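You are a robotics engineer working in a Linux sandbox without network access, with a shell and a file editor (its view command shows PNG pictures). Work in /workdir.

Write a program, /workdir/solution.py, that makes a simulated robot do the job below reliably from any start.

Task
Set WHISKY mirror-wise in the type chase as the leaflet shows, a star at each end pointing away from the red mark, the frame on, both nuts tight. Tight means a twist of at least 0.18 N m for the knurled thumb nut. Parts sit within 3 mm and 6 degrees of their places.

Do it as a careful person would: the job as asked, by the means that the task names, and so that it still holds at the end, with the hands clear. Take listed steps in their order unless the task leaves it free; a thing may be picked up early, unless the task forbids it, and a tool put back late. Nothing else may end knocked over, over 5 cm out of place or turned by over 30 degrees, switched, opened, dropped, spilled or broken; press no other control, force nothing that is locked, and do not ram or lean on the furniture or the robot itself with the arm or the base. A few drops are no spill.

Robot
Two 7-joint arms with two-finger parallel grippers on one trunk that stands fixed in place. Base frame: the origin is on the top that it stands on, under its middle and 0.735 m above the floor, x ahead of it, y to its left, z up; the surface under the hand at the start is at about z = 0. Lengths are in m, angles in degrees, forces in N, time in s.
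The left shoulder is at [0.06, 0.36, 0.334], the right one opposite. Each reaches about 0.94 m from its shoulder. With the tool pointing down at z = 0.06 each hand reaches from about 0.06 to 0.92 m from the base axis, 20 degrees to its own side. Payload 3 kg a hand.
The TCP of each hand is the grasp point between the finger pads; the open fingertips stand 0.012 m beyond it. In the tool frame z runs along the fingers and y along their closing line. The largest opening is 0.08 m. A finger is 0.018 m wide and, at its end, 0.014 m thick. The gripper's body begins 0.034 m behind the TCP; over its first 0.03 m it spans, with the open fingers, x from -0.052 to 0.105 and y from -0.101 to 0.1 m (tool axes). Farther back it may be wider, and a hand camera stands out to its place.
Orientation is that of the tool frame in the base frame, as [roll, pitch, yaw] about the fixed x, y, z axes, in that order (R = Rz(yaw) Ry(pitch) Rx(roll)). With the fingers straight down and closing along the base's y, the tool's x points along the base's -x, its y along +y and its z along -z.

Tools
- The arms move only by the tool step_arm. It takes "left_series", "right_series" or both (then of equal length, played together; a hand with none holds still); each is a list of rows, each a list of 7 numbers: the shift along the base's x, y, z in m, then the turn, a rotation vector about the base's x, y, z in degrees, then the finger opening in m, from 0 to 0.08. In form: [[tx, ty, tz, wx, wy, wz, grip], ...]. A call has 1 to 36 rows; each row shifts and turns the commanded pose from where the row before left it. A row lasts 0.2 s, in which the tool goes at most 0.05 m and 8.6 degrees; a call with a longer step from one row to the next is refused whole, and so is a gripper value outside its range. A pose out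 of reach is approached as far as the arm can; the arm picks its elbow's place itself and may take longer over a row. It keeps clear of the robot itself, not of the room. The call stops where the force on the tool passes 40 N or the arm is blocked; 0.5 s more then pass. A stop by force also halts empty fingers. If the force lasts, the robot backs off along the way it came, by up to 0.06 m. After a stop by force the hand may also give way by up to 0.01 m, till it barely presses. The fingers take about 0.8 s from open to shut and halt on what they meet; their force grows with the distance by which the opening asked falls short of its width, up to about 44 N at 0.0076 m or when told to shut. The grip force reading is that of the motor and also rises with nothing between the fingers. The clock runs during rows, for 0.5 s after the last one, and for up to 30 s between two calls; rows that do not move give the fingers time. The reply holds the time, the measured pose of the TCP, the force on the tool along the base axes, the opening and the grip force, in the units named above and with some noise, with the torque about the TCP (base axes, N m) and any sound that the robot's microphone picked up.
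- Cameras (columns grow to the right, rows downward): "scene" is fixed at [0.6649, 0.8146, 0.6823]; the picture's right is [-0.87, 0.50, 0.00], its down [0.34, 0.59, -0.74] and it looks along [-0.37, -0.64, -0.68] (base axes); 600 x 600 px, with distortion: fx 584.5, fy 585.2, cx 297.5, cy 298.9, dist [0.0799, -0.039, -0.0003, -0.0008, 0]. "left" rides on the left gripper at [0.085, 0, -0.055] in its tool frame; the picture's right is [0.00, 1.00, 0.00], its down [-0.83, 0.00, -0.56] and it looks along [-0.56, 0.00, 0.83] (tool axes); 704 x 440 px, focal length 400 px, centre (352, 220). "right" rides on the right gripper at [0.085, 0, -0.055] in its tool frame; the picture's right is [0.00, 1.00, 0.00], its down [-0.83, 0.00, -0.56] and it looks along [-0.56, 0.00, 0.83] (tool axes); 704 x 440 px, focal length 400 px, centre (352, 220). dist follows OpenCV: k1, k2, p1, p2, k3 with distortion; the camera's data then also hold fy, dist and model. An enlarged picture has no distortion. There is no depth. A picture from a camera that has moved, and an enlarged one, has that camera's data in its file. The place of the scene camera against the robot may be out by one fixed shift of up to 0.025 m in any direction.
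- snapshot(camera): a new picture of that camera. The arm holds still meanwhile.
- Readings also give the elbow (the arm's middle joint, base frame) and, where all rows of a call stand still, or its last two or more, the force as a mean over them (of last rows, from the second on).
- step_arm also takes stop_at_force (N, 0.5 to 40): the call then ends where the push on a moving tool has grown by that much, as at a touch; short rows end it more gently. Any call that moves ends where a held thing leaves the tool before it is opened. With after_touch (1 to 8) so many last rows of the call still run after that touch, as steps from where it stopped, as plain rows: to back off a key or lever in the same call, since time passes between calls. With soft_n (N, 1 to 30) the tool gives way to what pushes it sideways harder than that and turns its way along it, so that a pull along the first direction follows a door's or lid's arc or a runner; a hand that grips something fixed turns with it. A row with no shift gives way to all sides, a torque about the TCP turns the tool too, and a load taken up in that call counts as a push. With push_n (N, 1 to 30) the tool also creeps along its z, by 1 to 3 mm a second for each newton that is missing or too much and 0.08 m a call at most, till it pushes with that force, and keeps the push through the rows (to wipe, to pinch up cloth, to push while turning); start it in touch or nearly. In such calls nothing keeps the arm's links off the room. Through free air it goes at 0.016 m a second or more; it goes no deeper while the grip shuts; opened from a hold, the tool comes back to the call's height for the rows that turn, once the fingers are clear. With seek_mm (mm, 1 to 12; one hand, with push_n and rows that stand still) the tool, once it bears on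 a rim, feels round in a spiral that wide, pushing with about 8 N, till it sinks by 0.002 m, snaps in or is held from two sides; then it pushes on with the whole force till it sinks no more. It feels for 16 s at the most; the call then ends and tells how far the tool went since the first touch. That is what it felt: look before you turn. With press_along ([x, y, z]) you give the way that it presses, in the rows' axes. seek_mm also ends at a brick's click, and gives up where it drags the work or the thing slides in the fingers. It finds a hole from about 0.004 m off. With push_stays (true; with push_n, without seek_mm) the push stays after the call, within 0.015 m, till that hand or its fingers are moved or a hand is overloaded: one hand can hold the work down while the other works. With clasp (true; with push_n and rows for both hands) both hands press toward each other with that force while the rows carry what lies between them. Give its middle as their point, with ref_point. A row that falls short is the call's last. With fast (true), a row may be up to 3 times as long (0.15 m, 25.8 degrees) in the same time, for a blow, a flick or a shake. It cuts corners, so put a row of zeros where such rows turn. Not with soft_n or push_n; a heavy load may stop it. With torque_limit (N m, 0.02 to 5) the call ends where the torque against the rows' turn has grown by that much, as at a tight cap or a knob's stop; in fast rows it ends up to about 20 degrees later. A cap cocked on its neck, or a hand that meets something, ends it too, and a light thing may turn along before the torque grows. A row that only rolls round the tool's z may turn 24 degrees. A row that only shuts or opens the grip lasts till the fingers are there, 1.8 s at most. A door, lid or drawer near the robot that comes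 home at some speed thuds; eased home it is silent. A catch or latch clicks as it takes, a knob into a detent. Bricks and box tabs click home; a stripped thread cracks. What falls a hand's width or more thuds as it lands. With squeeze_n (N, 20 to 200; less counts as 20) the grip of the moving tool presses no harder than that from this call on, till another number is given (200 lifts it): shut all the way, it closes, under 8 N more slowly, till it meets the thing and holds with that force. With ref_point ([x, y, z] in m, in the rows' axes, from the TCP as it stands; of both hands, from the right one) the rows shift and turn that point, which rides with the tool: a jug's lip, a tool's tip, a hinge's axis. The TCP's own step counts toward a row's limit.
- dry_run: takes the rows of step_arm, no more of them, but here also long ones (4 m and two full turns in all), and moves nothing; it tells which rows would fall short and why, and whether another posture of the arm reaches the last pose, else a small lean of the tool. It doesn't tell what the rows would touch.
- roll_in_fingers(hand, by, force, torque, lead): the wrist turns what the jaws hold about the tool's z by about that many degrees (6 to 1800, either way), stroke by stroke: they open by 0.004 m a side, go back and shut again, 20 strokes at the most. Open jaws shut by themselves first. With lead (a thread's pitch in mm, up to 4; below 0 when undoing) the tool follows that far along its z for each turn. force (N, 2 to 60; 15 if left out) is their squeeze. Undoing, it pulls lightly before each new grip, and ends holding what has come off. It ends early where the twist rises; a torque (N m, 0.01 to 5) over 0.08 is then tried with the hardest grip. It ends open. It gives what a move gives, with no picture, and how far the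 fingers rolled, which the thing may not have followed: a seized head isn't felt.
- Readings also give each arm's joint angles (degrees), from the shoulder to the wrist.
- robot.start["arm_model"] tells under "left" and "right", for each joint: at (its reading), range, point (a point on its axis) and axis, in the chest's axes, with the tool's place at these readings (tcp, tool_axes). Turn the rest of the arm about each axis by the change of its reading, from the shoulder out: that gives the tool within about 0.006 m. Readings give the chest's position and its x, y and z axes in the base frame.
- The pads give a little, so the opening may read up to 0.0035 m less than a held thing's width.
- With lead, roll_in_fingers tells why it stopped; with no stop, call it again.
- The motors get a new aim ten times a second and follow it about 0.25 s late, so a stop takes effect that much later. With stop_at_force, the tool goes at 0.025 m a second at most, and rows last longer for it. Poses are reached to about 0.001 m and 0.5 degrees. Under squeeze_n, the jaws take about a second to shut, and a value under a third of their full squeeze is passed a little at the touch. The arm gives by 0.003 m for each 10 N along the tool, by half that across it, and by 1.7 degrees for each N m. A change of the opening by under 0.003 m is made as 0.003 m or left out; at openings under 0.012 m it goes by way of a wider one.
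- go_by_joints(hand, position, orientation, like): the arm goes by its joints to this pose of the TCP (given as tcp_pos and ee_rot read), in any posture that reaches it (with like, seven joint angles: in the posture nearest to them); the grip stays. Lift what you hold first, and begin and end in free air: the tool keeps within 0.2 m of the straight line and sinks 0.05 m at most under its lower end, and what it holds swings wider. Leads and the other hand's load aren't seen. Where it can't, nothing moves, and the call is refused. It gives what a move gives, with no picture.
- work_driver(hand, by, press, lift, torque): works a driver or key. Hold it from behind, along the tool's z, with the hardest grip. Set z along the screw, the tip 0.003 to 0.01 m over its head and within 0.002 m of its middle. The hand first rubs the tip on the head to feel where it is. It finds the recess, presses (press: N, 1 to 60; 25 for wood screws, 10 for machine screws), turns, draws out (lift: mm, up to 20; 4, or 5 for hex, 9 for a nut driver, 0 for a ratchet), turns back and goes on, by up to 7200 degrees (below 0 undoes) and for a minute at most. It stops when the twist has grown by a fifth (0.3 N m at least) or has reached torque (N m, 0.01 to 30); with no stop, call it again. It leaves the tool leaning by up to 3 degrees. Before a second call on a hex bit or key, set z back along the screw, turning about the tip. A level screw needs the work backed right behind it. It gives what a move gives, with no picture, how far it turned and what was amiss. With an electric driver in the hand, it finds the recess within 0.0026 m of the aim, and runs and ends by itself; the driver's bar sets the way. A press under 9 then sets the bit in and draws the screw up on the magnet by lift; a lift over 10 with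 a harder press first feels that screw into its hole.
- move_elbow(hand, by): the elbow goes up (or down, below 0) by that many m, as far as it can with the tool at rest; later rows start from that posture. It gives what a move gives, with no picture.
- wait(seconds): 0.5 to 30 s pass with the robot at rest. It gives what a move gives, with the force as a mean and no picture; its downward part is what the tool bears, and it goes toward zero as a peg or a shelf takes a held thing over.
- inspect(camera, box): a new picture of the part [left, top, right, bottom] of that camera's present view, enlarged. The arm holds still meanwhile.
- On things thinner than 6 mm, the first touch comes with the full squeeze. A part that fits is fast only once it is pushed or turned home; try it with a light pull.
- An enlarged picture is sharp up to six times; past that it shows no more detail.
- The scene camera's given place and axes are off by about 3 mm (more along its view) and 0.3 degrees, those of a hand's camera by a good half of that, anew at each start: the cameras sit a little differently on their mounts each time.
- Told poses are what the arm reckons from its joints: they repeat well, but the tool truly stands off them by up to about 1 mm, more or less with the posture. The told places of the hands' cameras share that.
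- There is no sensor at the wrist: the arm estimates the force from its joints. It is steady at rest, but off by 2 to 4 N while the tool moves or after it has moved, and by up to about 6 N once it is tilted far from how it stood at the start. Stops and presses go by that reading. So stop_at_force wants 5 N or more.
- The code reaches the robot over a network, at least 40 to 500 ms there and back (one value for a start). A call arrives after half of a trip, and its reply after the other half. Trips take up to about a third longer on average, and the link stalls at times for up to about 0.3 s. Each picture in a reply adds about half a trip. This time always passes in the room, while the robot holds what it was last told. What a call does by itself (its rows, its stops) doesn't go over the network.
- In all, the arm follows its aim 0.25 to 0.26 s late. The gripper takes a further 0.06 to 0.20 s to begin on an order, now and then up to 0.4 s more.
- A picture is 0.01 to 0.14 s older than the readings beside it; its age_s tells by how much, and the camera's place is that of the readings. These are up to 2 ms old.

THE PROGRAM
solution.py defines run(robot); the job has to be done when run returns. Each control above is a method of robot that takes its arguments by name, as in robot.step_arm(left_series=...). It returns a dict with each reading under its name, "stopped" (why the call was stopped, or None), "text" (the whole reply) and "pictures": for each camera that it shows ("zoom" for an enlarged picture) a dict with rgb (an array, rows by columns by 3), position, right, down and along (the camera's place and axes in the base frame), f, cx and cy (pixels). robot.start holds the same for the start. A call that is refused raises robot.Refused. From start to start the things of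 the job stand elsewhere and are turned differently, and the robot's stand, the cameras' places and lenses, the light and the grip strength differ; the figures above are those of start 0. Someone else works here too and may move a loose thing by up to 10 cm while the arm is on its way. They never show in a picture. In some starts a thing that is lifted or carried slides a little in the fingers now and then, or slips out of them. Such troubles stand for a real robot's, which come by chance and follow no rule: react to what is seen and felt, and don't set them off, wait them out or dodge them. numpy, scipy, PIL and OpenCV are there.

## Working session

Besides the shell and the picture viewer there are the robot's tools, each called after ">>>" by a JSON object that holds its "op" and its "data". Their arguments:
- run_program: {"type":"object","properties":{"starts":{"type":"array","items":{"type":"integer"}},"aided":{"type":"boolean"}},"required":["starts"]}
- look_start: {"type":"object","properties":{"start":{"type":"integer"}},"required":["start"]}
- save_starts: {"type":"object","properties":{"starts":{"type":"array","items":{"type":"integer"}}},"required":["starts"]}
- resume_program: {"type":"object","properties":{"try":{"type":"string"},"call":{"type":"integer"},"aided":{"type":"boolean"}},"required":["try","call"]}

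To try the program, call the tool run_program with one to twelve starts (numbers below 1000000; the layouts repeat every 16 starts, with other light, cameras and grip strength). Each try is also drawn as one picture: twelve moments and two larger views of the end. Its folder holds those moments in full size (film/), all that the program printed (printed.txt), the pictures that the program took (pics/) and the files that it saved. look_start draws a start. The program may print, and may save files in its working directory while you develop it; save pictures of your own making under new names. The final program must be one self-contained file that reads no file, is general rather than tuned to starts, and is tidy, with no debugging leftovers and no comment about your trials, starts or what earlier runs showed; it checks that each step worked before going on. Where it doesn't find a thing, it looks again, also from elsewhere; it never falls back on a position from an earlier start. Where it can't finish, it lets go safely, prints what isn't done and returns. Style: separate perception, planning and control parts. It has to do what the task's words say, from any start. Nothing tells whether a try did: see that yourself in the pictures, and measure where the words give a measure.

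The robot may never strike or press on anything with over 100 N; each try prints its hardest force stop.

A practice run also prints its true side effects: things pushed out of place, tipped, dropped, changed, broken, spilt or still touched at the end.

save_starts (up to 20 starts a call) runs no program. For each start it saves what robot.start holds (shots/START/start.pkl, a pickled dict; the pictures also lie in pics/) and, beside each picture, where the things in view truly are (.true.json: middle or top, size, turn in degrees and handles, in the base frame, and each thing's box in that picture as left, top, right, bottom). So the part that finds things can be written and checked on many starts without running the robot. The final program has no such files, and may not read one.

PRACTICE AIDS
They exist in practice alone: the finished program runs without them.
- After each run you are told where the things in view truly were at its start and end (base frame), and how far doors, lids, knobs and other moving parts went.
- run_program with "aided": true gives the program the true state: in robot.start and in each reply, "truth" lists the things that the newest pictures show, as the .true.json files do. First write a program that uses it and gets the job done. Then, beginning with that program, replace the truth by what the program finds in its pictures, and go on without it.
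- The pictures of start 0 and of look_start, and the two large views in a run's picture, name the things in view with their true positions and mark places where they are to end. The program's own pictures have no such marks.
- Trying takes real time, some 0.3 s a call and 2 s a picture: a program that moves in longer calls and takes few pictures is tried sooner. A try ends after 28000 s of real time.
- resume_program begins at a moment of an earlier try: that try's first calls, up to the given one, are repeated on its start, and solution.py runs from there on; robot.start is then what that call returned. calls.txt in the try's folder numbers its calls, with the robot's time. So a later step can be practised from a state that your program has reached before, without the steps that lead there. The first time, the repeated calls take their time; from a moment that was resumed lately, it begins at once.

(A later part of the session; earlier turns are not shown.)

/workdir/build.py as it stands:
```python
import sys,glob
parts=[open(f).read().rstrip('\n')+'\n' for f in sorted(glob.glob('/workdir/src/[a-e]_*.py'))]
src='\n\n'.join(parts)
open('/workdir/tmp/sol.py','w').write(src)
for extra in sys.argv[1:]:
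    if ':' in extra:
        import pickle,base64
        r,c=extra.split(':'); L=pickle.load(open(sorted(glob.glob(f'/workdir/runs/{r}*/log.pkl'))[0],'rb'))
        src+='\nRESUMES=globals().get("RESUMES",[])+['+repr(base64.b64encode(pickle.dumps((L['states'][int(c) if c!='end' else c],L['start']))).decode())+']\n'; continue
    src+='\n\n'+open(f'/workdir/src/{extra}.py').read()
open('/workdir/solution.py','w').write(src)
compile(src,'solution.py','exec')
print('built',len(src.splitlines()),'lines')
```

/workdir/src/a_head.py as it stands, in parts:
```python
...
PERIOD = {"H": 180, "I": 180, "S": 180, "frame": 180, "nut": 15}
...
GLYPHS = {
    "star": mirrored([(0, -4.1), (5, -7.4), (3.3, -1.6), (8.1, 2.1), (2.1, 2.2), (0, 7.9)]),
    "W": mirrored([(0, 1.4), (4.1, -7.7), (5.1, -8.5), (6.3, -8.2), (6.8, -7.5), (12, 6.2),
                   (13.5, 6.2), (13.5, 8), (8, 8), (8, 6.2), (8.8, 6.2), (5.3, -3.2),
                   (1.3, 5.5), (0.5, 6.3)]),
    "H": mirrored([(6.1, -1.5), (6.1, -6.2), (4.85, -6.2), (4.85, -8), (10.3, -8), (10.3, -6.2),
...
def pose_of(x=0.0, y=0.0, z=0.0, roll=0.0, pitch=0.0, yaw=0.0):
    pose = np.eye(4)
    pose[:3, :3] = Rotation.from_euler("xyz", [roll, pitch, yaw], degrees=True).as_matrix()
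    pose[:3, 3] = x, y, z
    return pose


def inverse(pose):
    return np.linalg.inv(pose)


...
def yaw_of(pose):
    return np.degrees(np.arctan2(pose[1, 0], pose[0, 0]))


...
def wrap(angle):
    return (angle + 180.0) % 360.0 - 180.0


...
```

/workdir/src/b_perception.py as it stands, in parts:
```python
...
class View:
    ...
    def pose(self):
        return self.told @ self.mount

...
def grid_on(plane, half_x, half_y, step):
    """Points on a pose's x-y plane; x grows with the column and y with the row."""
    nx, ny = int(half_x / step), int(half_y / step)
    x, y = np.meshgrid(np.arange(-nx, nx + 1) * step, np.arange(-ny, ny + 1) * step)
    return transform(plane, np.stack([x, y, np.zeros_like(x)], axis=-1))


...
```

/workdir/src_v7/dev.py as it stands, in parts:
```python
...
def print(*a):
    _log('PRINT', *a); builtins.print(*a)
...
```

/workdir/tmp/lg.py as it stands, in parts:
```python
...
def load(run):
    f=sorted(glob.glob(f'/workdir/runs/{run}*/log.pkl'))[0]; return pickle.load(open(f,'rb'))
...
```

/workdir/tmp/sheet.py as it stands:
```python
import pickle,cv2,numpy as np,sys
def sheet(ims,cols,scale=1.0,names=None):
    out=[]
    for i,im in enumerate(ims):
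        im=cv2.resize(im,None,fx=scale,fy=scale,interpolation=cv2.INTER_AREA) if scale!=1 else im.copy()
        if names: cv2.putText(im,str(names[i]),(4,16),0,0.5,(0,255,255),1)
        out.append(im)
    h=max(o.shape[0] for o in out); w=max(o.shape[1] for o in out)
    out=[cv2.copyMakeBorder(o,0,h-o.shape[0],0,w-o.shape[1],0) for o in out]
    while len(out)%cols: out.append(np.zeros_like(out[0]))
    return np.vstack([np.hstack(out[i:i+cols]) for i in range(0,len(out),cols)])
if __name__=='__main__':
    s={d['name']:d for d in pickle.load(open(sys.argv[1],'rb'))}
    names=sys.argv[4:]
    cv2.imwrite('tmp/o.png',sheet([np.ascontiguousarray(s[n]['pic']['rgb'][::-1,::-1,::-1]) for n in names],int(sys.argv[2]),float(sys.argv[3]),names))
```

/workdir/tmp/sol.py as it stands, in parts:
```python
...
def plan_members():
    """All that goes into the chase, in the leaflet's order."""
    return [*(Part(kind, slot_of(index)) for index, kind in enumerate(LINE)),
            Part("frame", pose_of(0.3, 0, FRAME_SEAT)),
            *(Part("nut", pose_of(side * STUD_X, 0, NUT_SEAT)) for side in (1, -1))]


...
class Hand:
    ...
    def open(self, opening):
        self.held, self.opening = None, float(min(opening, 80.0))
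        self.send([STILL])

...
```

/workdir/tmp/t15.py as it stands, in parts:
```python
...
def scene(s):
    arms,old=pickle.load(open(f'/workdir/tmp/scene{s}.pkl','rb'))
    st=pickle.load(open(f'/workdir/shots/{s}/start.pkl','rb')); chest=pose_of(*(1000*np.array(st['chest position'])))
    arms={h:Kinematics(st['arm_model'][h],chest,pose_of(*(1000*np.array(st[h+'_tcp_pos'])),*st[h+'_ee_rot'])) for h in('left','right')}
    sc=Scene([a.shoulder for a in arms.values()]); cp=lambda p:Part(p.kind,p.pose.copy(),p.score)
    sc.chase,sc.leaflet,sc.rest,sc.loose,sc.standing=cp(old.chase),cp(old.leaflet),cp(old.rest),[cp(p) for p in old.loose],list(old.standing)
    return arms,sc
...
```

```bash
cd /workdir; grep -h "real time" runs/044_start*/log.txt; grep -n "view .*survey" runs/044_start53/log.txt | head -12 | cut -c1-100; grep -n "seen" runs/044_start53/log.txt | head -14 | cut -c1-150; cp -r src src_v8
```

```text
real time 1447 cpu 90
real time 1492 cpu 92
real time 1229 cpu 76
real time 1386 cpu 85
real time 1212 cpu 75
real time 1508 cpu 87
real time 1557 cpu 101
real time 1617 cpu 145
real time 1588 cpu 106
real time 1419 cpu 78
real time 1240 cpu 77
real time 1536 cpu 86
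3:#5 view 0 look<survey<attempt f400
5:#11 view 1 look_sharply<survey<attempt f799
7:#17 view 2 look_sharply<survey<attempt f799
9:#23 view 3 look_sharply<survey<attempt f799
13:#29 view 4 look_sharply<survey<attempt f799
394:#368 view 42 look<survey<recover f400
396:#374 view 43 look_sharply<survey<recover f799
398:#380 view 44 look_sharply<survey<recover f799
400:#386 view 45 look_sharply<survey<recover f799
14:   seen chase 0.89 [ 386.52  236.01    0.      0.      0.   -128.87] truth 0.8 2.0 0.0 yaw 0.1 tilt 0
15:   seen leaflet 0.76 [ 555.64   89.77    0.      0.     -0.   -130.62] 
16:   seen frame 0.76 [559.63 229.56  14.    -0.    -0.    49.98] truth 0.7 1.4 0.0 yaw -0.0 tilt 0
17:   seen K 1.86 [279.34 506.37  -0.    -0.     0.   113.46] truth -0.2 -1.4 -0.0 yaw -0.5 tilt 0
18:   seen star 1.80 [ 211.07  195.06   -0.      0.     -0.   -164.65] truth -0.8 1.2 -0.0 yaw 0.4 tilt 0
19:   seen Y 1.77 [231.65  98.54   0.    -0.     0.   129.05] truth -1.5 0.4 0.0 yaw 0.0 tilt 0
20:   seen W 1.77 [356.08 327.01  -0.    -0.     0.    86.4 ] truth -1.9 -1.2 -0.0 yaw -0.6 tilt 0
21:   seen S 1.74 [313.02 298.39  -0.    -0.     0.   111.08] truth 1.9 0.4 -0.0 yaw 0.1 tilt 0
22:   seen I 1.74 [476.39 396.55  -0.     0.     0.    40.52] truth -0.8 1.2 -0.0 yaw -0.5 tilt 0
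23:   seen star 1.71 [273.22 403.98  -0.    -0.     0.    30.46] truth 0.0 -2.4 -0.0 yaw 0.5 tilt 0
24:   seen H 1.61 [108.07 214.23  -0.    -0.     0.    81.09] truth -1.7 -0.4 -0.0 yaw 0.1 tilt 0
25:   seen nut 0.87 [355.95  23.53  -0.     0.    -0.     0.  ] truth 2.1 -2.7 -0.0 yaw -6.0 tilt 0
26:   seen nut 0.84 [375.02  78.94   0.    -0.     0.    -0.  ] truth -1.5 1.4 0.0 yaw 2.0 tilt 0
404:   seen chase 0.89 [ 385.29  235.94    0.      0.     -0.   -128.88] truth 1.6 1.1 0.0 yaw 0.1 tilt 0
```

```bash
cd /workdir; python3 build.py; grep -c "DEV\|pickle\|truth" solution.py
```

```text
built 2198 lines
0
```

>>> {"op": "run_program", "data": {"starts": [61,62,63,64,65,66,67,68,69,70,71,72]}}

```text
start 61: the program ran to its end; ended at 978 s after 472 calls; force stops 0; side effects: none; picture: runs/045_start61/film.png
truly, at the start (base frame, m): steel type chase middle [0.359, 0.189, 0.022], turned -135.0 degrees; brass star type middle [0.204, 0.189, 0.019], turned -110.0 degrees; brass letter y type middle [0.186, 0.095, 0.019], turned 88.0 degrees; brass letter k type middle [0.423, 0.413, 0.019], turned -112.0 degrees; brass letter s type middle [0.318, 0.27, 0.019], turned 31.0 degrees; brass letter i type middle [0.235, 0.266, 0.019], turned 47.0 degrees; brass letter h type middle [0.078, 0.161, 0.019], turned -179.0 degrees; brass letter w type middle [0.347, 0.388, 0.019], turned 0.0 degrees; brass star type middle [0.404, 0.35, 0.019], turned -116.0 degrees; orange clamp frame middle [0.492, 0.17, 0.018], turned -133.0 degrees; knurled thumb nut middle [0.339, 0.023, 0.007], turned 137.0 degrees; knurled thumb nut middle [0.229, -0.015, 0.007], turned 102.0 degrees; strap stamp leaflet middle [0.621, 0.004, 0.133], turned -136.0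 degrees; frame rest middle [0.492, 0.17, 0.007], turned -133.0 degrees
truly, at the end (base frame, m): steel type chase middle [0.36, 0.189, 0.022], turned -135.0 degrees; brass star type middle [0.299, 0.143, 0.029], turned -135.0 degrees; brass letter y type middle [0.389, 0.234, 0.029], turned -135.0 degrees; brass letter k type middle [0.375, 0.219, 0.029], turned -135.0 degrees; brass letter s type middle [0.361, 0.205, 0.029], turned -135.0 degrees; brass letter i type middle [0.35, 0.194, 0.029], turned 45.0 degrees; brass letter h type middle [0.337, 0.18, 0.029], turned -135.0 degrees; brass letter w type middle [0.318, 0.161, 0.029], turned -135.0 degrees; brass star type middle [0.405, 0.25, 0.029], turned -135.0 degrees; orange clamp frame middle [0.352, 0.196, 0.026], turned 45.0 degrees; knurled thumb nut middle [0.273, 0.116, 0.037], turned -111.0 degrees; knurled thumb nut middle [0.432, 0.277, 0.037], turned 72.0 degrees
Done: the line is set, the frame is on and both nuts are tight.

start 62: the program ran to its end; ended at 1162 s after 468 calls; force stops 0; side effects: none; picture: runs/045_start62/film.png
truly, at the start (base frame, m): steel type chase middle [0.358, 0.187, 0.022], turned -132.0 degrees; brass star type middle [0.189, 0.172, 0.019], turned -109.0 degrees; brass letter y type middle [0.248, 0.2, 0.019], turned -136.0 degrees; brass letter k type middle [0.466, 0.374, 0.019], turned 15.0 degrees; brass letter s type middle [0.186, 0.092, 0.019], turned -28.0 degrees; brass letter i type middle [0.299, 0.278, 0.019], turned 7.0 degrees; brass letter h type middle [0.096, 0.135, 0.019], turned 62.0 degrees; brass letter w type middle [0.236, 0.295, 0.019], turned 109.0 degrees; brass star type middle [0.403, 0.409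, 0.019], turned 41.0 degrees; orange clamp frame middle [0.533, 0.19, 0.018], turned -127.0 degrees; knurled thumb nut middle [0.302, -0.051, 0.007], turned -139.0 degrees; knurled thumb nut middle [0.369, -0.034, 0.007], turned 166.0 degrees; strap stamp leaflet middle [0.611, 0.0, 0.133], turned -135.0 degrees; frame rest middle [0.533, 0.19, 0.007], turned -127.0 degrees; small carton of rivets middle [0.437, -0.284, 0.025], turned -131.0 degrees
truly, at the end (base frame, m): steel type chase middle [0.358, 0.188, 0.022], turned -132.0 degrees; brass star type middle [0.3, 0.139, 0.029], turned -132.0 degrees; brass letter y type middle [0.385, 0.234, 0.029], turned -132.0 degrees; brass letter k type middle [0.371, 0.219, 0.029], turned -132.0 degrees; brass letter s type middle [0.358, 0.204, 0.029], turned 48.0 degrees; brass letter i type middle [0.348, 0.193, 0.029], turned -132.0 degrees; brass letter h type middle [0.335, 0.178, 0.029], turned 48.0 degrees; brass letter w type middle [0.317, 0.158, 0.029], turned -132.0 degrees; brass star type middle [0.4, 0.251, 0.029], turned -132.0 degrees; orange clamp frame middle [0.35, 0.195, 0.026], turned 48.0 degrees; knurled thumb nut middle [0.275, 0.111, 0.037], turned 58.0 degrees; knurled thumb nut middle [0.425, 0.28, 0.037], turned 64.0 degrees
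Done: the line is set, the frame is on and both nuts are tight.

start 63: the simulator could not run this start; take another

start 64: the program ran to its end; ended at 1268 s after 677 calls; force stops 0; side effects: none; picture: runs/045_start64/film.png
truly, at the start (base frame, m): steel type chase middle [0.4, 0.236, 0.022], turned -135.0 degrees; brass star type middle [0.216, 0.296, 0.019], turned -71.0 degrees; brass letter y type middle [0.117, 0.186, 0.019], turned 133.0 degrees; brass letter k type middle [0.464, 0.443, 0.019], turned 121.0 degrees; brass letter s type middle [0.276, 0.395, 0.019], turned -97.0 degrees; brass letter i type middle [0.388, 0.353, 0.019], turned -64.0 degrees; brass letter h type middle [0.256, 0.22, 0.019], turned 142.0 degrees; brass letter w type middle [0.305, 0.305, 0.019], turned -180.0 degrees; brass star type middle [0.423, 0.412, 0.019], turned -149.0 degrees; orange clamp frame middle [0.493, 0.205, 0.018], turned -135.0 degrees; knurled thumb nut middle [0.314, 0.041, 0.007], turned -155.0 degrees; knurled thumb nut middle [0.209, 0.161, 0.007], turned 80.0 degrees; strap stamp leaflet middle [0.595, 0.035, 0.133], turned -142.0 degrees; frame rest middle [0.493, 0.205, 0.007], turned -135.0 degrees
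truly, at the end (base frame, m): steel type chase middle [0.397, 0.236, 0.022], turned -136.0 degrees; brass star type middle [0.336, 0.192, 0.029], turned -136.0 degrees; brass letter y type middle [0.428, 0.28, 0.029], turned -136.0 degrees; brass letter k type middle [0.413, 0.266, 0.029], turned -136.0 degrees; brass letter s type middle [0.399, 0.253, 0.029], turned -136.0 degrees; brass letter i type middle [0.388, 0.242, 0.029], turned 44.0 degrees; brass letter h type middle [0.374, 0.228, 0.029], turned -136.0 degrees; brass letter w type middle [0.354, 0.21, 0.029], turned -136.0 degrees; brass star type middle [0.444, 0.296, 0.029], turned -136.0 degrees; orange clamp frame middle [0.39, 0.244, 0.026], turned -136.0 degrees; knurled thumb nut middle [0.471, 0.323, 0.037], turned -96.0 degrees; knurled thumb nut middle [0.308, 0.166, 0.037], turned 113.0 degrees
Setback: the Y slipped out of the fingers.
Setback: the Y slipped out of the fingers.
Done: the line is set, the frame is on and both nuts are tight.

start 65: the program ran to its end; ended at 1047 s after 500 calls; force stops 0; side effects: none; picture: runs/045_start65/film.png
truly, at the start (base frame, m): steel type chase middle [0.466, 0.295, 0.022], turned -135.0 degrees; brass star type middle [0.276, 0.34, 0.019], turned -99.0 degrees; brass letter y type middle [0.29, 0.236, 0.019], turned -129.0 degrees; brass letter k type middle [0.66, 0.487, 0.019], turned -132.0 degrees; brass letter s type middle [0.381, 0.332, 0.019], turned 126.0 degrees; brass letter i type middle [0.485, 0.523, 0.019], turned 15.0 degrees; brass letter h type middle [0.285, 0.177, 0.019], turned -56.0 degrees; brass letter w type middle [0.405, 0.398, 0.019], turned -29.0 degrees; brass star type middle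 [0.5, 0.438, 0.019], turned 162.0 degrees; orange clamp frame middle [0.604, 0.272, 0.018], turned -136.0 degrees; knurled thumb nut middle [0.352, 0.174, 0.007], turned -46.0 degrees; knurled thumb nut middle [0.356, 0.109, 0.007], turned -162.0 degrees; strap stamp leaflet middle [0.701, 0.123, 0.133], turned -131.0 degrees; small carton of rivets middle [0.543, -0.178, 0.025], turned -131.0 degrees; small carton of burrs middle [0.488, -0.234, 0.033], turned -136.0 degrees; frame rest middle [0.604, 0.272, 0.007], turned -136.0 degrees
truly, at the end (base frame, m): steel type chase middle [0.465, 0.295, 0.022], turned -135.0 degrees; brass star type middle [0.404, 0.249, 0.029], turned -135.0 degrees; brass letter y type middle [0.494, 0.34, 0.029], turned -135.0 degrees; brass letter k type middle [0.479, 0.325, 0.029], turned -135.0 degrees; brass letter s type middle [0.465, 0.312, 0.029], turned -135.0 degrees; brass letter i type middle [0.455, 0.3, 0.029], turned -135.0 degrees; brass letter h type middle [0.441, 0.287, 0.029], turned 45.0 degrees; brass letter w type middle [0.422, 0.267, 0.029], turned -135.0 degrees; brass star type middle [0.509, 0.355, 0.029], turned -135.0 degrees; orange clamp frame middle [0.457, 0.302, 0.026], turned 45.0 degrees; knurled thumb nut middle [0.377, 0.222, 0.037], turned -5.0 degrees; knurled thumb nut middle [0.536, 0.383, 0.037], turned 3.0 degrees
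Setback: the Y is not where it was.
Done: the line is set, the frame is on and both nuts are tight.

start 66: the program ran to its end; ended at 1264 s after 519 calls; force stops 0; side effects: none; picture: runs/045_start66/film.png
truly, at the start (base frame, m): steel type chase middle [0.395, 0.224, 0.022], turned -135.0 degrees; brass star type middle [0.333, 0.262, 0.019], turned -145.0 degrees; brass letter y type middle [0.192, 0.146, 0.019], turned 129.0 degrees; brass letter k type middle [0.405, 0.38, 0.019], turned -121.0 degrees; brass letter s type middle [0.271, 0.205, 0.019], turned -42.0 degrees; brass letter i type middle [0.34, 0.356, 0.019], turned 105.0 degrees; brass letter h type middle [0.187, 0.287, 0.019], turned -78.0 degrees; brass letter w type middle [0.269, 0.288, 0.019], turned -41.0 degrees; brass star type middle [0.521, 0.442, 0.019], turned -47.0 degrees; orange clamp frame middle [0.505, 0.155, 0.018], turned -128.0 degrees; strap stamp leaflet middle [0.634, 0.035, 0.133], turned -132.0 degrees; frame rest middle [0.505, 0.155, 0.007], turned -128.0 degrees; small carton of rivets middle [0.472, -0.249, 0.025], turned -131.0 degrees
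truly, at the end (base frame, m): steel type chase middle [0.394, 0.225, 0.022], turned -135.0 degrees; brass star type middle [0.439, 0.286, 0.029], turned -135.0 degrees; brass letter y type middle [0.424, 0.27, 0.029], turned -135.0 degrees; brass letter k type middle [0.409, 0.255, 0.029], turned -135.0 degrees; brass letter s type middle [0.395, 0.242, 0.029], turned 45.0 degrees; brass letter i type middle [0.384, 0.23, 0.029], turned -135.0 degrees; brass letter h type middle [0.371, 0.217, 0.029], turned -135.0 degrees; brass letter w type middle [0.352, 0.198, 0.029], turned -135.0 degrees; brass star type middle [0.334, 0.179, 0.029], turned -135.0 degrees; orange clamp frame middle [0.387, 0.232, 0.026], turned 45.0 degrees; knurled thumb nut middle [0.466, 0.313, 0.037], turned -18.0 degrees; knurled thumb nut middle [0.307, 0.152, 0.037], turned -43.0 degrees
Done: the line is set, the frame is on and both nuts are tight.

start 67: the program ran to its end; ended at 1210 s after 527 calls; force stops 0; side effects: none; picture: runs/045_start67/film.png
truly, at the start (base frame, m): steel type chase middle [0.423, 0.307, 0.022], turned -130.0 degrees; brass star type middle [0.321, 0.325, 0.019], turned 4.0 degrees; brass letter y type middle [0.228, 0.418, 0.019], turned -82.0 degrees; brass letter k type middle [0.585, 0.524, 0.019], turned 146.0 degrees; brass letter s type middle [0.395, 0.402, 0.019], turned 66.0 degrees; brass letter i type middle [0.457, 0.476, 0.019], turned -123.0 degrees; brass letter h type middle [0.328, 0.078, 0.019], turned -61.0 degrees; brass letter w type middle [0.398, 0.483, 0.019], turned 51.0 degrees; brass star type middle [0.526, 0.556, 0.019], turned 90.0 degrees; orange clamp frame middle [0.602, 0.298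, 0.018], turned -118.0 degrees; knurled thumb nut middle [0.477, 0.168, 0.007], turned 47.0 degrees; knurled thumb nut middle [0.385, 0.044, 0.007], turned -171.0 degrees; strap stamp leaflet middle [0.705, 0.103, 0.133], turned -137.0 degrees; small carton of rivets middle [0.543, -0.178, 0.025], turned -131.0 degrees; frame rest middle [0.602, 0.298, 0.007], turned -118.0 degrees; small carton of burrs middle [0.488, -0.234, 0.033], turned -136.0 degrees
truly, at the end (base frame, m): steel type chase middle [0.422, 0.306, 0.022], turned -130.0 degrees; brass star type middle [0.365, 0.255, 0.029], turned -130.0 degrees; brass letter y type middle [0.447, 0.353, 0.029], turned -130.0 degrees; brass letter k type middle [0.434, 0.337, 0.029], turned -130.0 degrees; brass letter s type middle [0.422, 0.322, 0.029], turned 50.0 degrees; brass letter i type middle [0.411, 0.31, 0.029], turned -130.0 degrees; brass letter h type middle [0.399, 0.295, 0.029], turned -130.0 degrees; brass letter w type middle [0.382, 0.275, 0.029], turned -130.0 degrees; brass star type middle [0.462, 0.37, 0.029], turned -130.0 degrees; orange clamp frame middle [0.414, 0.312, 0.026], turned 50.0 degrees; knurled thumb nut middle [0.341, 0.226, 0.037], turned 154.0 degrees; knurled thumb nut middle [0.486, 0.399, 0.037], turned -61.0 degrees
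Setback: the nut slipped out of the fingers.
Done: the line is set, the frame is on and both nuts are tight.

start 68: the program ran to its end; ended at 1431 s after 735 calls; force stops 0; side effects: none; picture: runs/045_start68/film.png
truly, at the start (base frame, m): steel type chase middle [0.423, 0.261, 0.022], turned -138.0 degrees; brass star type middle [0.269, 0.26, 0.019], turned 14.0 degrees; brass letter y type middle [0.189, 0.287, 0.019], turned 105.0 degrees; brass letter k type middle [0.445, 0.406, 0.019], turned 171.0 degrees; brass letter s type middle [0.253, 0.407, 0.019], turned 65.0 degrees; brass letter i type middle [0.229, 0.363, 0.019], turned -24.0 degrees; brass letter h type middle [0.118, 0.206, 0.019], turned -152.0 degrees; brass letter w type middle [0.37, 0.435, 0.019], turned 45.0 degrees; brass star type middle [0.327, 0.529, 0.019], turned -173.0 degrees; orange clamp frame middle [0.497, 0.177, 0.018], turned -139.0 degrees; knurled thumb nut middle [0.356, 0.071, 0.007], turned 9.0 degrees; knurled thumb nut middle [0.226, 0.169, 0.007], turned 22.0 degrees; strap stamp leaflet middle [0.602, 0.008, 0.133], turned -137.0 degrees; frame rest middle [0.497, 0.177, 0.007], turned -139.0 degrees; small carton of burrs middle [0.417, -0.304, 0.033], turned -136.0 degrees
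truly, at the end (base frame, m): steel type chase middle [0.422, 0.261, 0.022], turned -138.0 degrees; brass star type middle [0.359, 0.219, 0.029], turned -138.0 degrees; brass letter y type middle [0.453, 0.304, 0.029], turned -138.0 degrees; brass letter k type middle [0.438, 0.29, 0.029], turned -138.0 degrees; brass letter s type middle [0.424, 0.277, 0.029], turned -138.0 degrees; brass letter i type middle [0.412, 0.267, 0.029], turned 42.0 degrees; brass letter h type middle [0.398, 0.254, 0.029], turned -138.0 degrees; brass letter w type middle [0.378, 0.236, 0.029], turned -138.0 degrees; brass star type middle [0.47, 0.319, 0.029], turned -138.0 degrees; orange clamp frame middle [0.415, 0.269, 0.026], turned 42.0 degrees; knurled thumb nut middle [0.499, 0.345, 0.037], turned 180.0 degrees; knurled thumb nut middle [0.33, 0.194, 0.037], turned 69.0 degrees
Setback: the star slipped out of the fingers.
Setback: the S slipped out of the fingers.
Done: the line is set, the frame is on and both nuts are tight.

start 69: the program ran to its end; ended at 1338 s after 649 calls; force stops 0; side effects: none; picture: runs/045_start69/film.png
truly, at the start (base frame, m): steel type chase middle [0.394, 0.231, 0.022], turned -129.0 degrees; brass star type middle [0.21, 0.196, 0.019], turned -165.0 degrees; brass letter y type middle [0.231, 0.1, 0.019], turned 129.0 degrees; brass letter k type middle [0.278, 0.506, 0.019], turned 114.0 degrees; brass letter s type middle [0.312, 0.3, 0.019], turned -69.0 degrees; brass letter i type middle [0.475, 0.397, 0.019], turned -139.0 degrees; brass letter h type middle [0.108, 0.216, 0.019], turned 81.0 degrees; brass letter w type middle [0.355, 0.329, 0.019], turned 87.0 degrees; brass star type middle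 [0.272, 0.406, 0.019], turned 30.0 degrees; orange clamp frame middle [0.559, 0.231, 0.018], turned -130.0 degrees; knurled thumb nut middle [0.375, 0.081, 0.007], turned 133.0 degrees; knurled thumb nut middle [0.356, 0.027, 0.007], turned -39.0 degrees; strap stamp leaflet middle [0.631, 0.032, 0.133], turned -130.0 degrees; frame rest middle [0.559, 0.231, 0.007], turned -130.0 degrees; small carton of rivets middle [0.472, -0.249, 0.025], turned -131.0 degrees; small carton of burrs middle [0.417, -0.304, 0.033], turned -136.0 degrees
truly, at the end (base frame, m): steel type chase middle [0.393, 0.231, 0.022], turned -128.0 degrees; brass star type middle [0.337, 0.179, 0.029], turned -128.0 degrees; brass letter y type middle [0.416, 0.279, 0.029], turned -128.0 degrees; brass letter k type middle [0.404, 0.262, 0.029], turned -128.0 degrees; brass letter s type middle [0.392, 0.247, 0.029], turned 52.0 degrees; brass letter i type middle [0.382, 0.235, 0.029], turned 52.0 degrees; brass letter h type middle [0.37, 0.22, 0.029], turned -128.0 degrees; brass letter w type middle [0.354, 0.199, 0.029], turned -128.0 degrees; brass star type middle [0.43, 0.296, 0.029], turned -129.0 degrees; orange clamp frame middle [0.384, 0.237, 0.026], turned 51.0 degrees; knurled thumb nut middle [0.314, 0.149, 0.037], turned -55.0 degrees; knurled thumb nut middle [0.454, 0.326, 0.037], turned 38.0 degrees
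Done: the line is set, the frame is on and both nuts are tight.

start 70: the program ran to its end; ended at 1140 s after 512 calls; force stops 0; side effects: none; picture: runs/045_start70/film.png
truly, at the start (base frame, m): steel type chase middle [0.457, 0.282, 0.022], turned -138.0 degrees; brass star type middle [0.305, 0.339, 0.019], turned 31.0 degrees; brass letter y type middle [0.3, 0.264, 0.019], turned 141.0 degrees; brass letter k type middle [0.625, 0.471, 0.019], turned 145.0 degrees; brass letter s type middle [0.359, 0.316, 0.019], turned -166.0 degrees; brass letter i type middle [0.367, 0.428, 0.019], turned -67.0 degrees; brass letter h type middle [0.296, 0.183, 0.019], turned 139.0 degrees; brass letter w type middle [0.289, 0.405, 0.019], turned 75.0 degrees; brass star type middle [0.429, 0.517, 0.019], turned 117.0 degrees; orange clamp frame middle [0.592, 0.281, 0.018], turned -135.0 degrees; knurled thumb nut middle [0.451, 0.148, 0.007], turned 136.0 degrees; knurled thumb nut middle [0.332, 0.081, 0.007], turned 119.0 degrees; strap stamp leaflet middle [0.637, 0.097, 0.133], turned -133.0 degrees; frame rest middle [0.592, 0.281, 0.007], turned -135.0 degrees
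truly, at the end (base frame, m): steel type chase middle [0.454, 0.282, 0.022], turned -138.0 degrees; brass star type middle [0.391, 0.24, 0.029], turned -138.0 degrees; brass letter y type middle [0.486, 0.325, 0.029], turned -138.0 degrees; brass letter k type middle [0.47, 0.311, 0.029], turned -138.0 degrees; brass letter s type middle [0.456, 0.298, 0.029], turned 42.0 degrees; brass letter i type middle [0.444, 0.288, 0.029], turned 42.0 degrees; brass letter h type middle [0.43, 0.275, 0.029], turned -138.0 degrees; brass letter w type middle [0.41, 0.257, 0.029], turned -138.0 degrees; brass star type middle [0.502, 0.339, 0.029], turned -138.0 degrees; orange clamp frame middle [0.447, 0.29, 0.026], turned 42.0 degrees; knurled thumb nut middle [0.362, 0.215, 0.037], turned -62.0 degrees; knurled thumb nut middle [0.531, 0.365, 0.037], turned -95.0 degrees
Setback: the fingers did not get the K.
Done: the line is set, the frame is on and both nuts are tight.

start 71: the program ran to its end; ended at 1068 s after 494 calls; force stops 0; side effects: none; picture: runs/045_start71/film.png
truly, at the start (base frame, m): steel type chase middle [0.484, 0.301, 0.022], turned -133.0 degrees; brass star type middle [0.307, 0.194, 0.019], turned -88.0 degrees; brass letter y type middle [0.199, 0.315, 0.019], turned 43.0 degrees; brass letter k type middle [0.468, 0.549, 0.019], turned 112.0 degrees; brass letter s type middle [0.342, 0.351, 0.019], turned 10.0 degrees; brass letter i type middle [0.41, 0.4, 0.019], turned 67.0 degrees; brass letter h type middle [0.228, 0.211, 0.019], turned -133.0 degrees; brass letter w type middle [0.371, 0.437, 0.019], turned -61.0 degrees; brass star type middle [0.434, 0.444, 0.019], turned 98.0 degrees; orange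 clamp frame middle [0.573, 0.246, 0.018], turned -139.0 degrees; knurled thumb nut middle [0.44, 0.046, 0.007], turned 154.0 degrees; knurled thumb nut middle [0.372, 0.118, 0.007], turned -29.0 degrees; strap stamp leaflet middle [0.671, 0.076, 0.133], turned -132.0 degrees; small carton of rivets middle [0.543, -0.178, 0.025], turned -131.0 degrees; frame rest middle [0.573, 0.246, 0.007], turned -139.0 degrees; small carton of burrs middle [0.488, -0.234, 0.033], turned -136.0 degrees
truly, at the end (base frame, m): steel type chase middle [0.483, 0.302, 0.022], turned -134.0 degrees; brass star type middle [0.423, 0.255, 0.029], turned -134.0 degrees; brass letter y type middle [0.511, 0.347, 0.029], turned -134.0 degrees; brass letter k type middle [0.497, 0.332, 0.029], turned -134.0 degrees; brass letter s type middle [0.483, 0.318, 0.029], turned 46.0 degrees; brass letter i type middle [0.473, 0.307, 0.029], turned -134.0 degrees; brass letter h type middle [0.46, 0.293, 0.029], turned 46.0 degrees; brass letter w type middle [0.441, 0.274, 0.029], turned -134.0 degrees; brass star type middle [0.526, 0.363, 0.029], turned -134.0 degrees; orange clamp frame middle [0.476, 0.309, 0.026], turned 46.0 degrees; knurled thumb nut middle [0.553, 0.391, 0.037], turned -85.0 degrees; knurled thumb nut middle [0.397, 0.227, 0.037], turned 178.0 degrees
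Done: the line is set, the frame is on and both nuts are tight.

start 72: the program ran to its end; ended at 1349 s after 575 calls; force stops 0; side effects: none; picture: runs/045_start72/film.png
truly, at the start (base frame, m): steel type chase middle [0.331, 0.161, 0.022], turned -136.0 degrees; brass star type middle [0.216, 0.228, 0.019], turned -102.0 degrees; brass letter y type middle [0.12, 0.136, 0.019], turned 54.0 degrees; brass letter k type middle [0.364, 0.319, 0.019], turned -28.0 degrees; brass letter s type middle [0.255, 0.194, 0.019], turned 136.0 degrees; brass letter i type middle [0.405, 0.366, 0.019], turned -121.0 degrees; brass letter h type middle [0.148, -0.072, 0.019], turned -121.0 degrees; brass letter w type middle [0.3, 0.261, 0.019], turned -54.0 degrees; orange clamp frame middle [0.471, 0.103, 0.018], turned -132.0 degrees; knurled thumb nut middle [0.293, -0.03, 0.007], turned -1.0 degrees; knurled thumb nut middle [0.206, -0.101, 0.007], turned -68.0 degrees; strap stamp leaflet middle [0.601, -0.005, 0.133], turned -135.0 degrees; frame rest middle [0.471, 0.103, 0.007], turned -132.0 degrees; small carton of rivets middle [0.401, -0.32, 0.025], turned -131.0 degrees
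truly, at the end (base frame, m): steel type chase middle [0.329, 0.162, 0.022], turned -136.0 degrees; brass star type middle [0.267, 0.118, 0.029], turned -136.0 degrees; brass letter y type middle [0.359, 0.206, 0.029], turned -136.0 degrees; brass letter k type middle [0.344, 0.192, 0.029], turned -136.0 degrees; brass letter s type middle [0.33, 0.178, 0.029], turned -136.0 degrees; brass letter i type middle [0.319, 0.167, 0.029], turned 44.0 degrees; brass letter h type middle [0.305, 0.154, 0.029], turned -136.0 degrees; brass letter w type middle [0.286, 0.136, 0.029], turned -136.0 degrees; brass star type middle [0.375, 0.221, 0.03], turned -136.0 degrees; orange clamp frame middle [0.321, 0.169, 0.026], turned -137.0 degrees; knurled thumb nut middle [0.239, 0.092, 0.037], turned 176.0 degrees; knurled thumb nut middle [0.403, 0.248, 0.037], turned -61.0 degrees
Setback: the K slipped out of the fingers.
Done: the line is set, the frame is on and both nuts are tight.
```

```bash
cd /workdir; ls runs/045_start61 runs/045_start61/film; grep -n "roll_in" runs/045_start61/calls.txt | cut -c1-300 | head -20; head -c 600 runs/045_start61/calls.txt
```

```text
runs/045_start61:
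calls.txt
film
film.png
pics
printed.txt
solution.py

runs/045_start61/film:
00_0s.png
01_51s.png
02_77s.png
03_115s.png
04_170s.png
05_237s.png
06_300s.png
07_425s.png
08_586s.png
09_764s.png
10_853s.png
11_978s.png
348:348 648.6 s roll_in_fingers
350:350 659.0 s roll_in_fingers
352:352 669.3 s roll_in_fingers
354:354 685.3 s roll_in_fingers
356:356 700.9 s roll_in_fingers
463:463 952.0 s roll_in_fingers
465:465 965.7 s roll_in_fingers
1 0.1 s dry_run
2 3.4 s step_arm
3 3.5 s dry_run
4 6.2 s step_arm
5 6.3 s snapshot
6 6.4 s dry_run
7 8.6 s step_arm
8 8.6 s inspect
9 8.7 s inspect
10 8.8 s inspect
11 8.8 s inspect
12 11.2 s dry_run
13 13.4 s step_arm
14 13.4 s inspect
15 13.5 s inspect
16 13.6 s inspect
17 13.7 s inspect
18 15.6 s dry_run
19 17.8 s step_arm
20 17.8 s inspect
21 17.9 s inspect
22 18.0 s inspect
23 18.1 s inspect
24 26.6 s dry_run
25 29.9 s step_arm
26 30.0 s snapshot
27 30.1 s dry_run
28 33.3 s step_arm
29 33.3 s snapshot
30 33.5 s dry_run
31 36.6 s step_arm
32 36.7 s snapshot
33 41.5 s dry_run
34 46.2 s step
```

View /workdir/runs/045_start72/film.png

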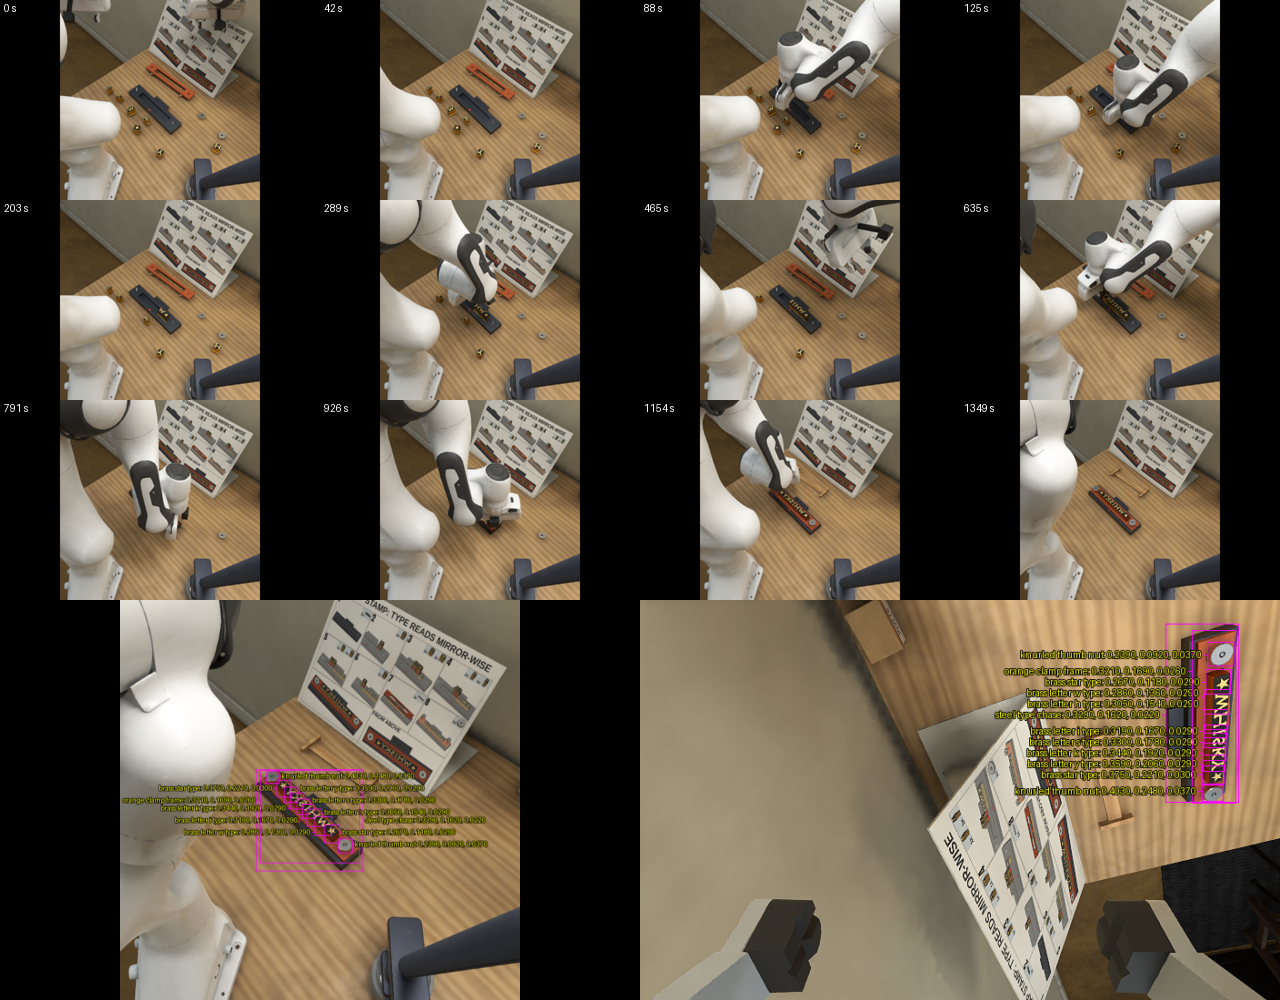

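```bash
cd /workdir; ls runs/045_start61/pics | tail -4; cat start0/pics/000_scene.json | head -c 400; cat > tmp/fin.py <<'EOF'
import sys,glob,os,json,cv2,numpy as np
sys.path.insert(0,'/workdir/tmp')
from sheet import sheet
ims=[];names=[]
for r in sorted(glob.glob(f'/workdir/runs/{sys.argv[1]}_start*'),key=lambda s:int(s.split('start')[-1])):
    F=sorted(glob.glob(r+'/film/*.png'))
    if not F: continue
    im=cv2.imread(F[-1]); f=im.astype(float); red=(f[...,2]>1.9*f[...,1])&(f[...,2]>70); red[:int(im.shape[0]*0.2)]=0
    n,lab,st,c=cv2.connectedComponentsWithStats(cv2.morphologyEx(red.astype(np.uint8),cv2.MORPH_CLOSE,np.ones((9,9))))
    big=[i for i in range(1,n) if st[i,4]>900]; k=max(big,key=lambda i:c[i][1]-c[i][0]*0.3) if big else 0
    M=cv2.getRotationMatrix2D(tuple(c[k]),42,3.2); M[:,2]+=np.array([350,110])-c[k]
    ims.append(cv2.warpAffine(im,M,(700,220),flags=cv2.INTER_CUBIC)); names.append(os.path.basename(r))
cv2.imwrite('/workdir/tmp/o.png',sheet(ims,2,1.0,names))
EOF
python3 tmp/fin.py 045
```

```text
512_left.json
512_left.png
520_left.json
520_left.png
{"position": [0.6649, 0.8146, 0.6823], "right": [-0.8676, 0.4972, 0.0], "down": [0.3362, 0.5867, -0.7367], "along": [-0.3663, -0.6392, -0.6762], "f": 584.5, "cx": 297.5, "cy": 298.9, "fy": 585.2, "dist": [0.0799, -0.039, -0.0003, -0.0008, 0], "model": "radial", "age_s": 0.079}
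```

View /workdir/tmp/o.png

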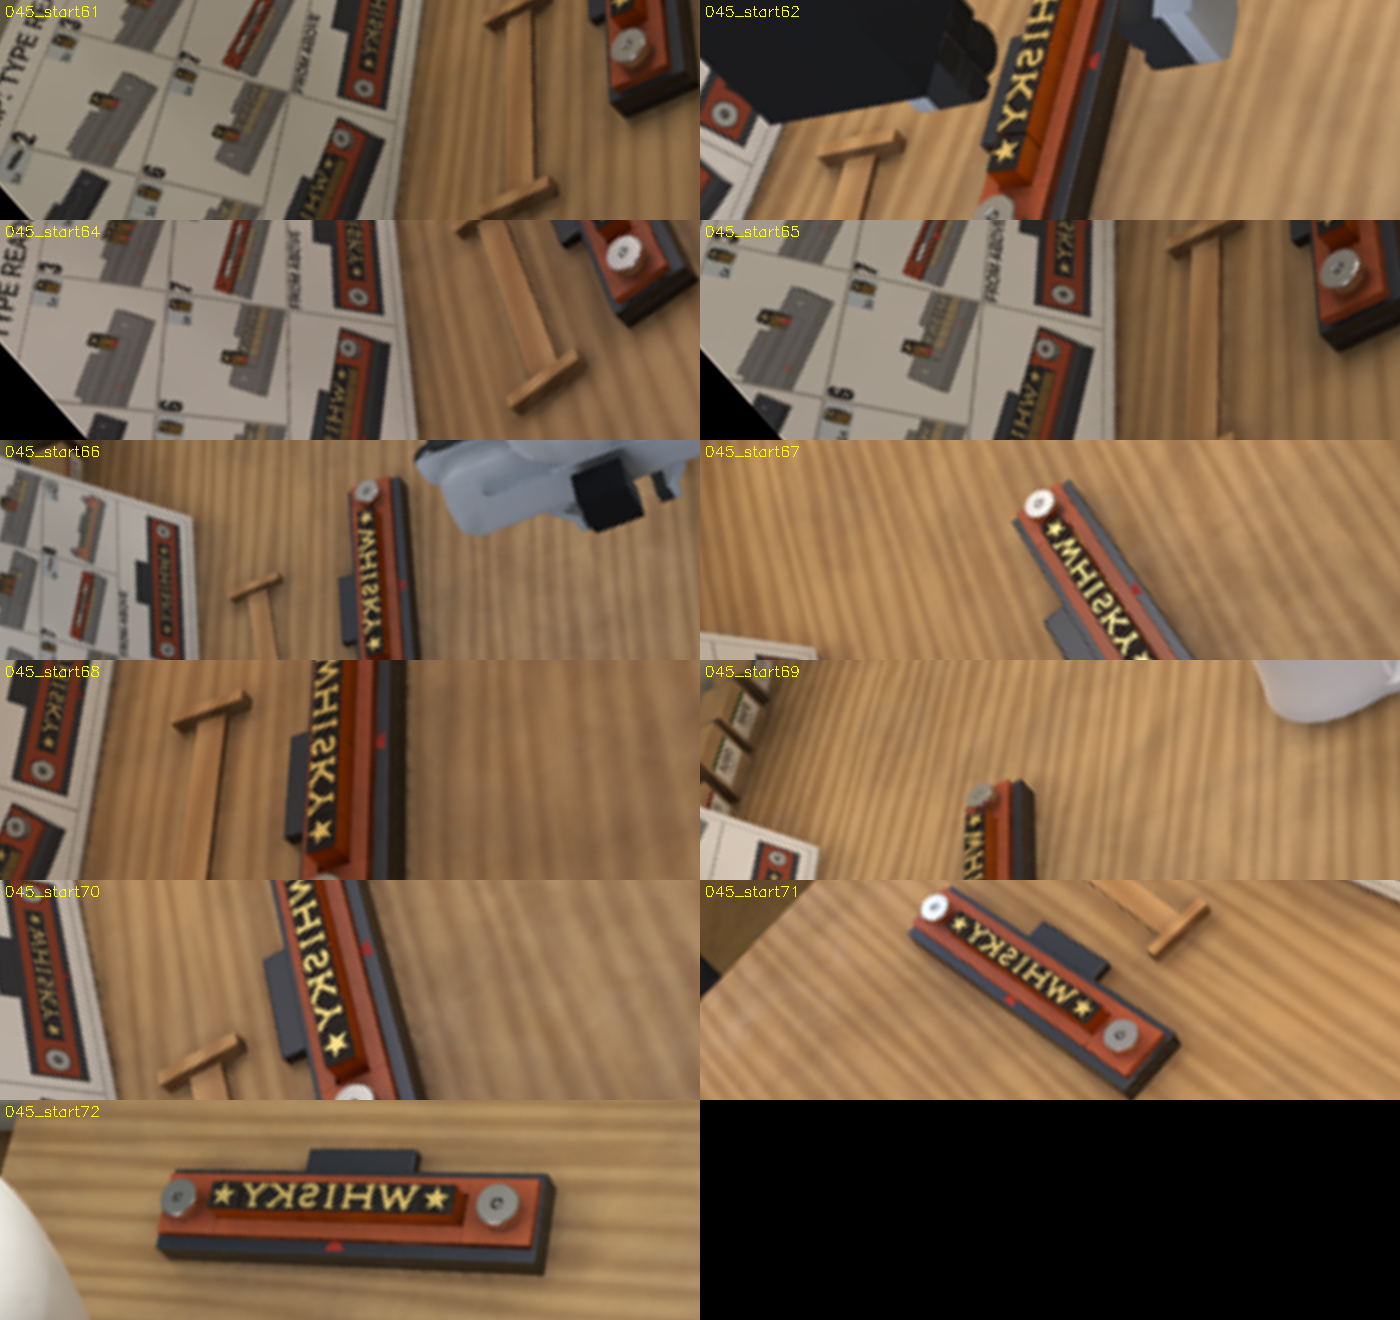

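```bash
cd /workdir; ls runs/045_start61/pics | head -5; cat > tmp/end045.txt <<'EOF'
61 360 189 -135 | 299 143 -135, 318 161 -135, 337 180 -135, 350 194 45, 361 205 -135, 375 219 -135, 389 234 -135, 405 250 -135, 352 196 45, 273 116 0, 432 277 0
62 358 188 -132 | 300 139 -132, 317 158 -132, 335 178 48, 348 193 -132, 358 204 48, 371 219 -132, 385 234 -132, 400 251 -132, 350 195 48, 275 111 0, 425 280 0
64 397 236 -136 | 336 192 -136, 354 210 -136, 374 228 -136, 388 242 44, 399 253 -136, 413 266 -136, 428 280 -136, 444 296 -136, 390 244 -136, 308 166 0, 471 323 0
65 465 295 -135 | 404 249 -135, 422 267 -135, 441 287 45, 455 300 -135, 465 312 -135, 479 325 -135, 494 340 -135, 509 355 -135, 457 302 45, 377 222 0, 536 383 0
66 394 225 -135 | 334 179 -135, 352 198 -135, 371 217 -135, 384 230 -135, 395 242 45, 409 255 -135, 424 270 -135, 439 286 -135, 387 232 45, 307 152 0, 466 313 0
67 422 306 -130 | 365 255 -130, 382 275 -130, 399 295 -130, 411 310 -130, 422 322 50, 434 337 -130, 447 353 -130, 462 370 -130, 414 312 50, 341 226 0, 486 399 0
68 422 261 -138 | 359 219 -138, 378 236 -138, 398 254 -138, 412 267 42, 424 277 -138, 438 290 -138, 453 304 -138, 470 319 -138, 415 269 42, 330 194 0, 499 345 0
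69 393 231 -128 | 337 179 -128, 354 199 -128, 370 220 -128, 382 235 52, 392 247 52, 404 262 -128, 416 279 -128, 430 296 -129, 384 237 51, 314 149 0, 454 326 0
70 454 282 -138 | 391 240 -138, 410 257 -138, 430 275 -138, 444 288 42, 456 298 42, 470 311 -138, 486 325 -138, 502 339 -138, 447 290 42, 362 215 0, 531 365 0
71 483 302 -134 | 423 255 -134, 441 274 -134, 460 293 46, 473 307 -134, 483 318 46, 497 332 -134, 511 347 -134, 526 363 -134, 476 309 46, 397 227 0, 553 391 0
72 329 162 -136 | 267 118 -136, 286 136 -136, 305 154 -136, 319 167 44, 330 178 -136, 344 192 -136, 359 206 -136, 375 221 -136, 321 169 -137, 239 92 0, 403 248 0
EOF
cat > tmp/fin.py <<'EOF'
import sys,glob,os,json
sys.path.insert(0,'/workdir/tmp')
from lg import *
ims=[];names=[]; M=plan_members()
for l in open(f'/workdir/tmp/end{sys.argv[1]}.txt'):
    a,b=l.split('|'); s,x,y,yaw=map(int,a.split()); ch=pose_of(x,y,yaw=yaw)@pose_of(y=-11); e=[]
    for m,t in zip(M,b.split(',')):
        x,y,w=map(int,t.split()); d=inverse(ch@m.pose@pose_of(x=-0.65*(m.kind in GLYPHS)))@pose_of(x,y,yaw=w); n=360/PERIOD.get(m.kind,360)
        e.append((np.hypot(*d[:2,3]),0 if m.kind=='nut' else abs(wrap(n*yaw_of(d))/n)))
    print(s,'worst offset %.1f mm, worst turn %.0f deg'%tuple(np.max(e,0)))
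    r=f'/workdir/runs/{sys.argv[1]}_start{s}'; J=glob.glob(r+'/pics/*_scene.json')+glob.glob(f'/workdir/shots/{s}/pics/*scene.json')+glob.glob(f'/workdir/shots/{s}/*scene.json')
    if not J: continue
    c=json.load(open(J[0])); im=cv2.imread(sorted(glob.glob(r+'/film/*.png'))[-1]); k=im.shape[1]/600
    g=grid_on(ch@pose_of(z=36),160,50,0.46)[::-1]-1000*np.array(c['position']); loc=g@np.array([c['right'],c['down'],c['along']]).T
    u=loc[...,:2]/loc[...,2:]; r2=(u**2).sum(-1,keepdims=True); dd=c.get('dist',[0,0]); u=u*(1+dd[0]*r2+dd[1]*r2**2)
    ims.append(cv2.remap(im,((u*c['f']+(c['cx'],c['cy']))*k).astype(np.float32),None,cv2.INTER_CUBIC)); names.append(str(s))
if ims: cv2.imwrite('/workdir/tmp/o.png',sheet(ims,2,1.0,names))
print(len(ims))
EOF
python3 tmp/fin.py 045
```

```text
000_left.json
000_left.png
000_right.json
000_right.png
000_scene.json
61 worst offset 1.4 mm, worst turn 0 deg
62 worst offset 1.3 mm, worst turn 0 deg
64 worst offset 1.0 mm, worst turn 0 deg
65 worst offset 1.6 mm, worst turn 0 deg
66 worst offset 1.2 mm, worst turn 0 deg
67 worst offset 1.6 mm, worst turn 0 deg
68 worst offset 1.6 mm, worst turn 0 deg
69 worst offset 1.5 mm, worst turn 1 deg
70 worst offset 1.4 mm, worst turn 0 deg
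71 worst offset 1.7 mm, worst turn 0 deg
72 worst offset 1.4 mm, worst turn 1 deg
11
```

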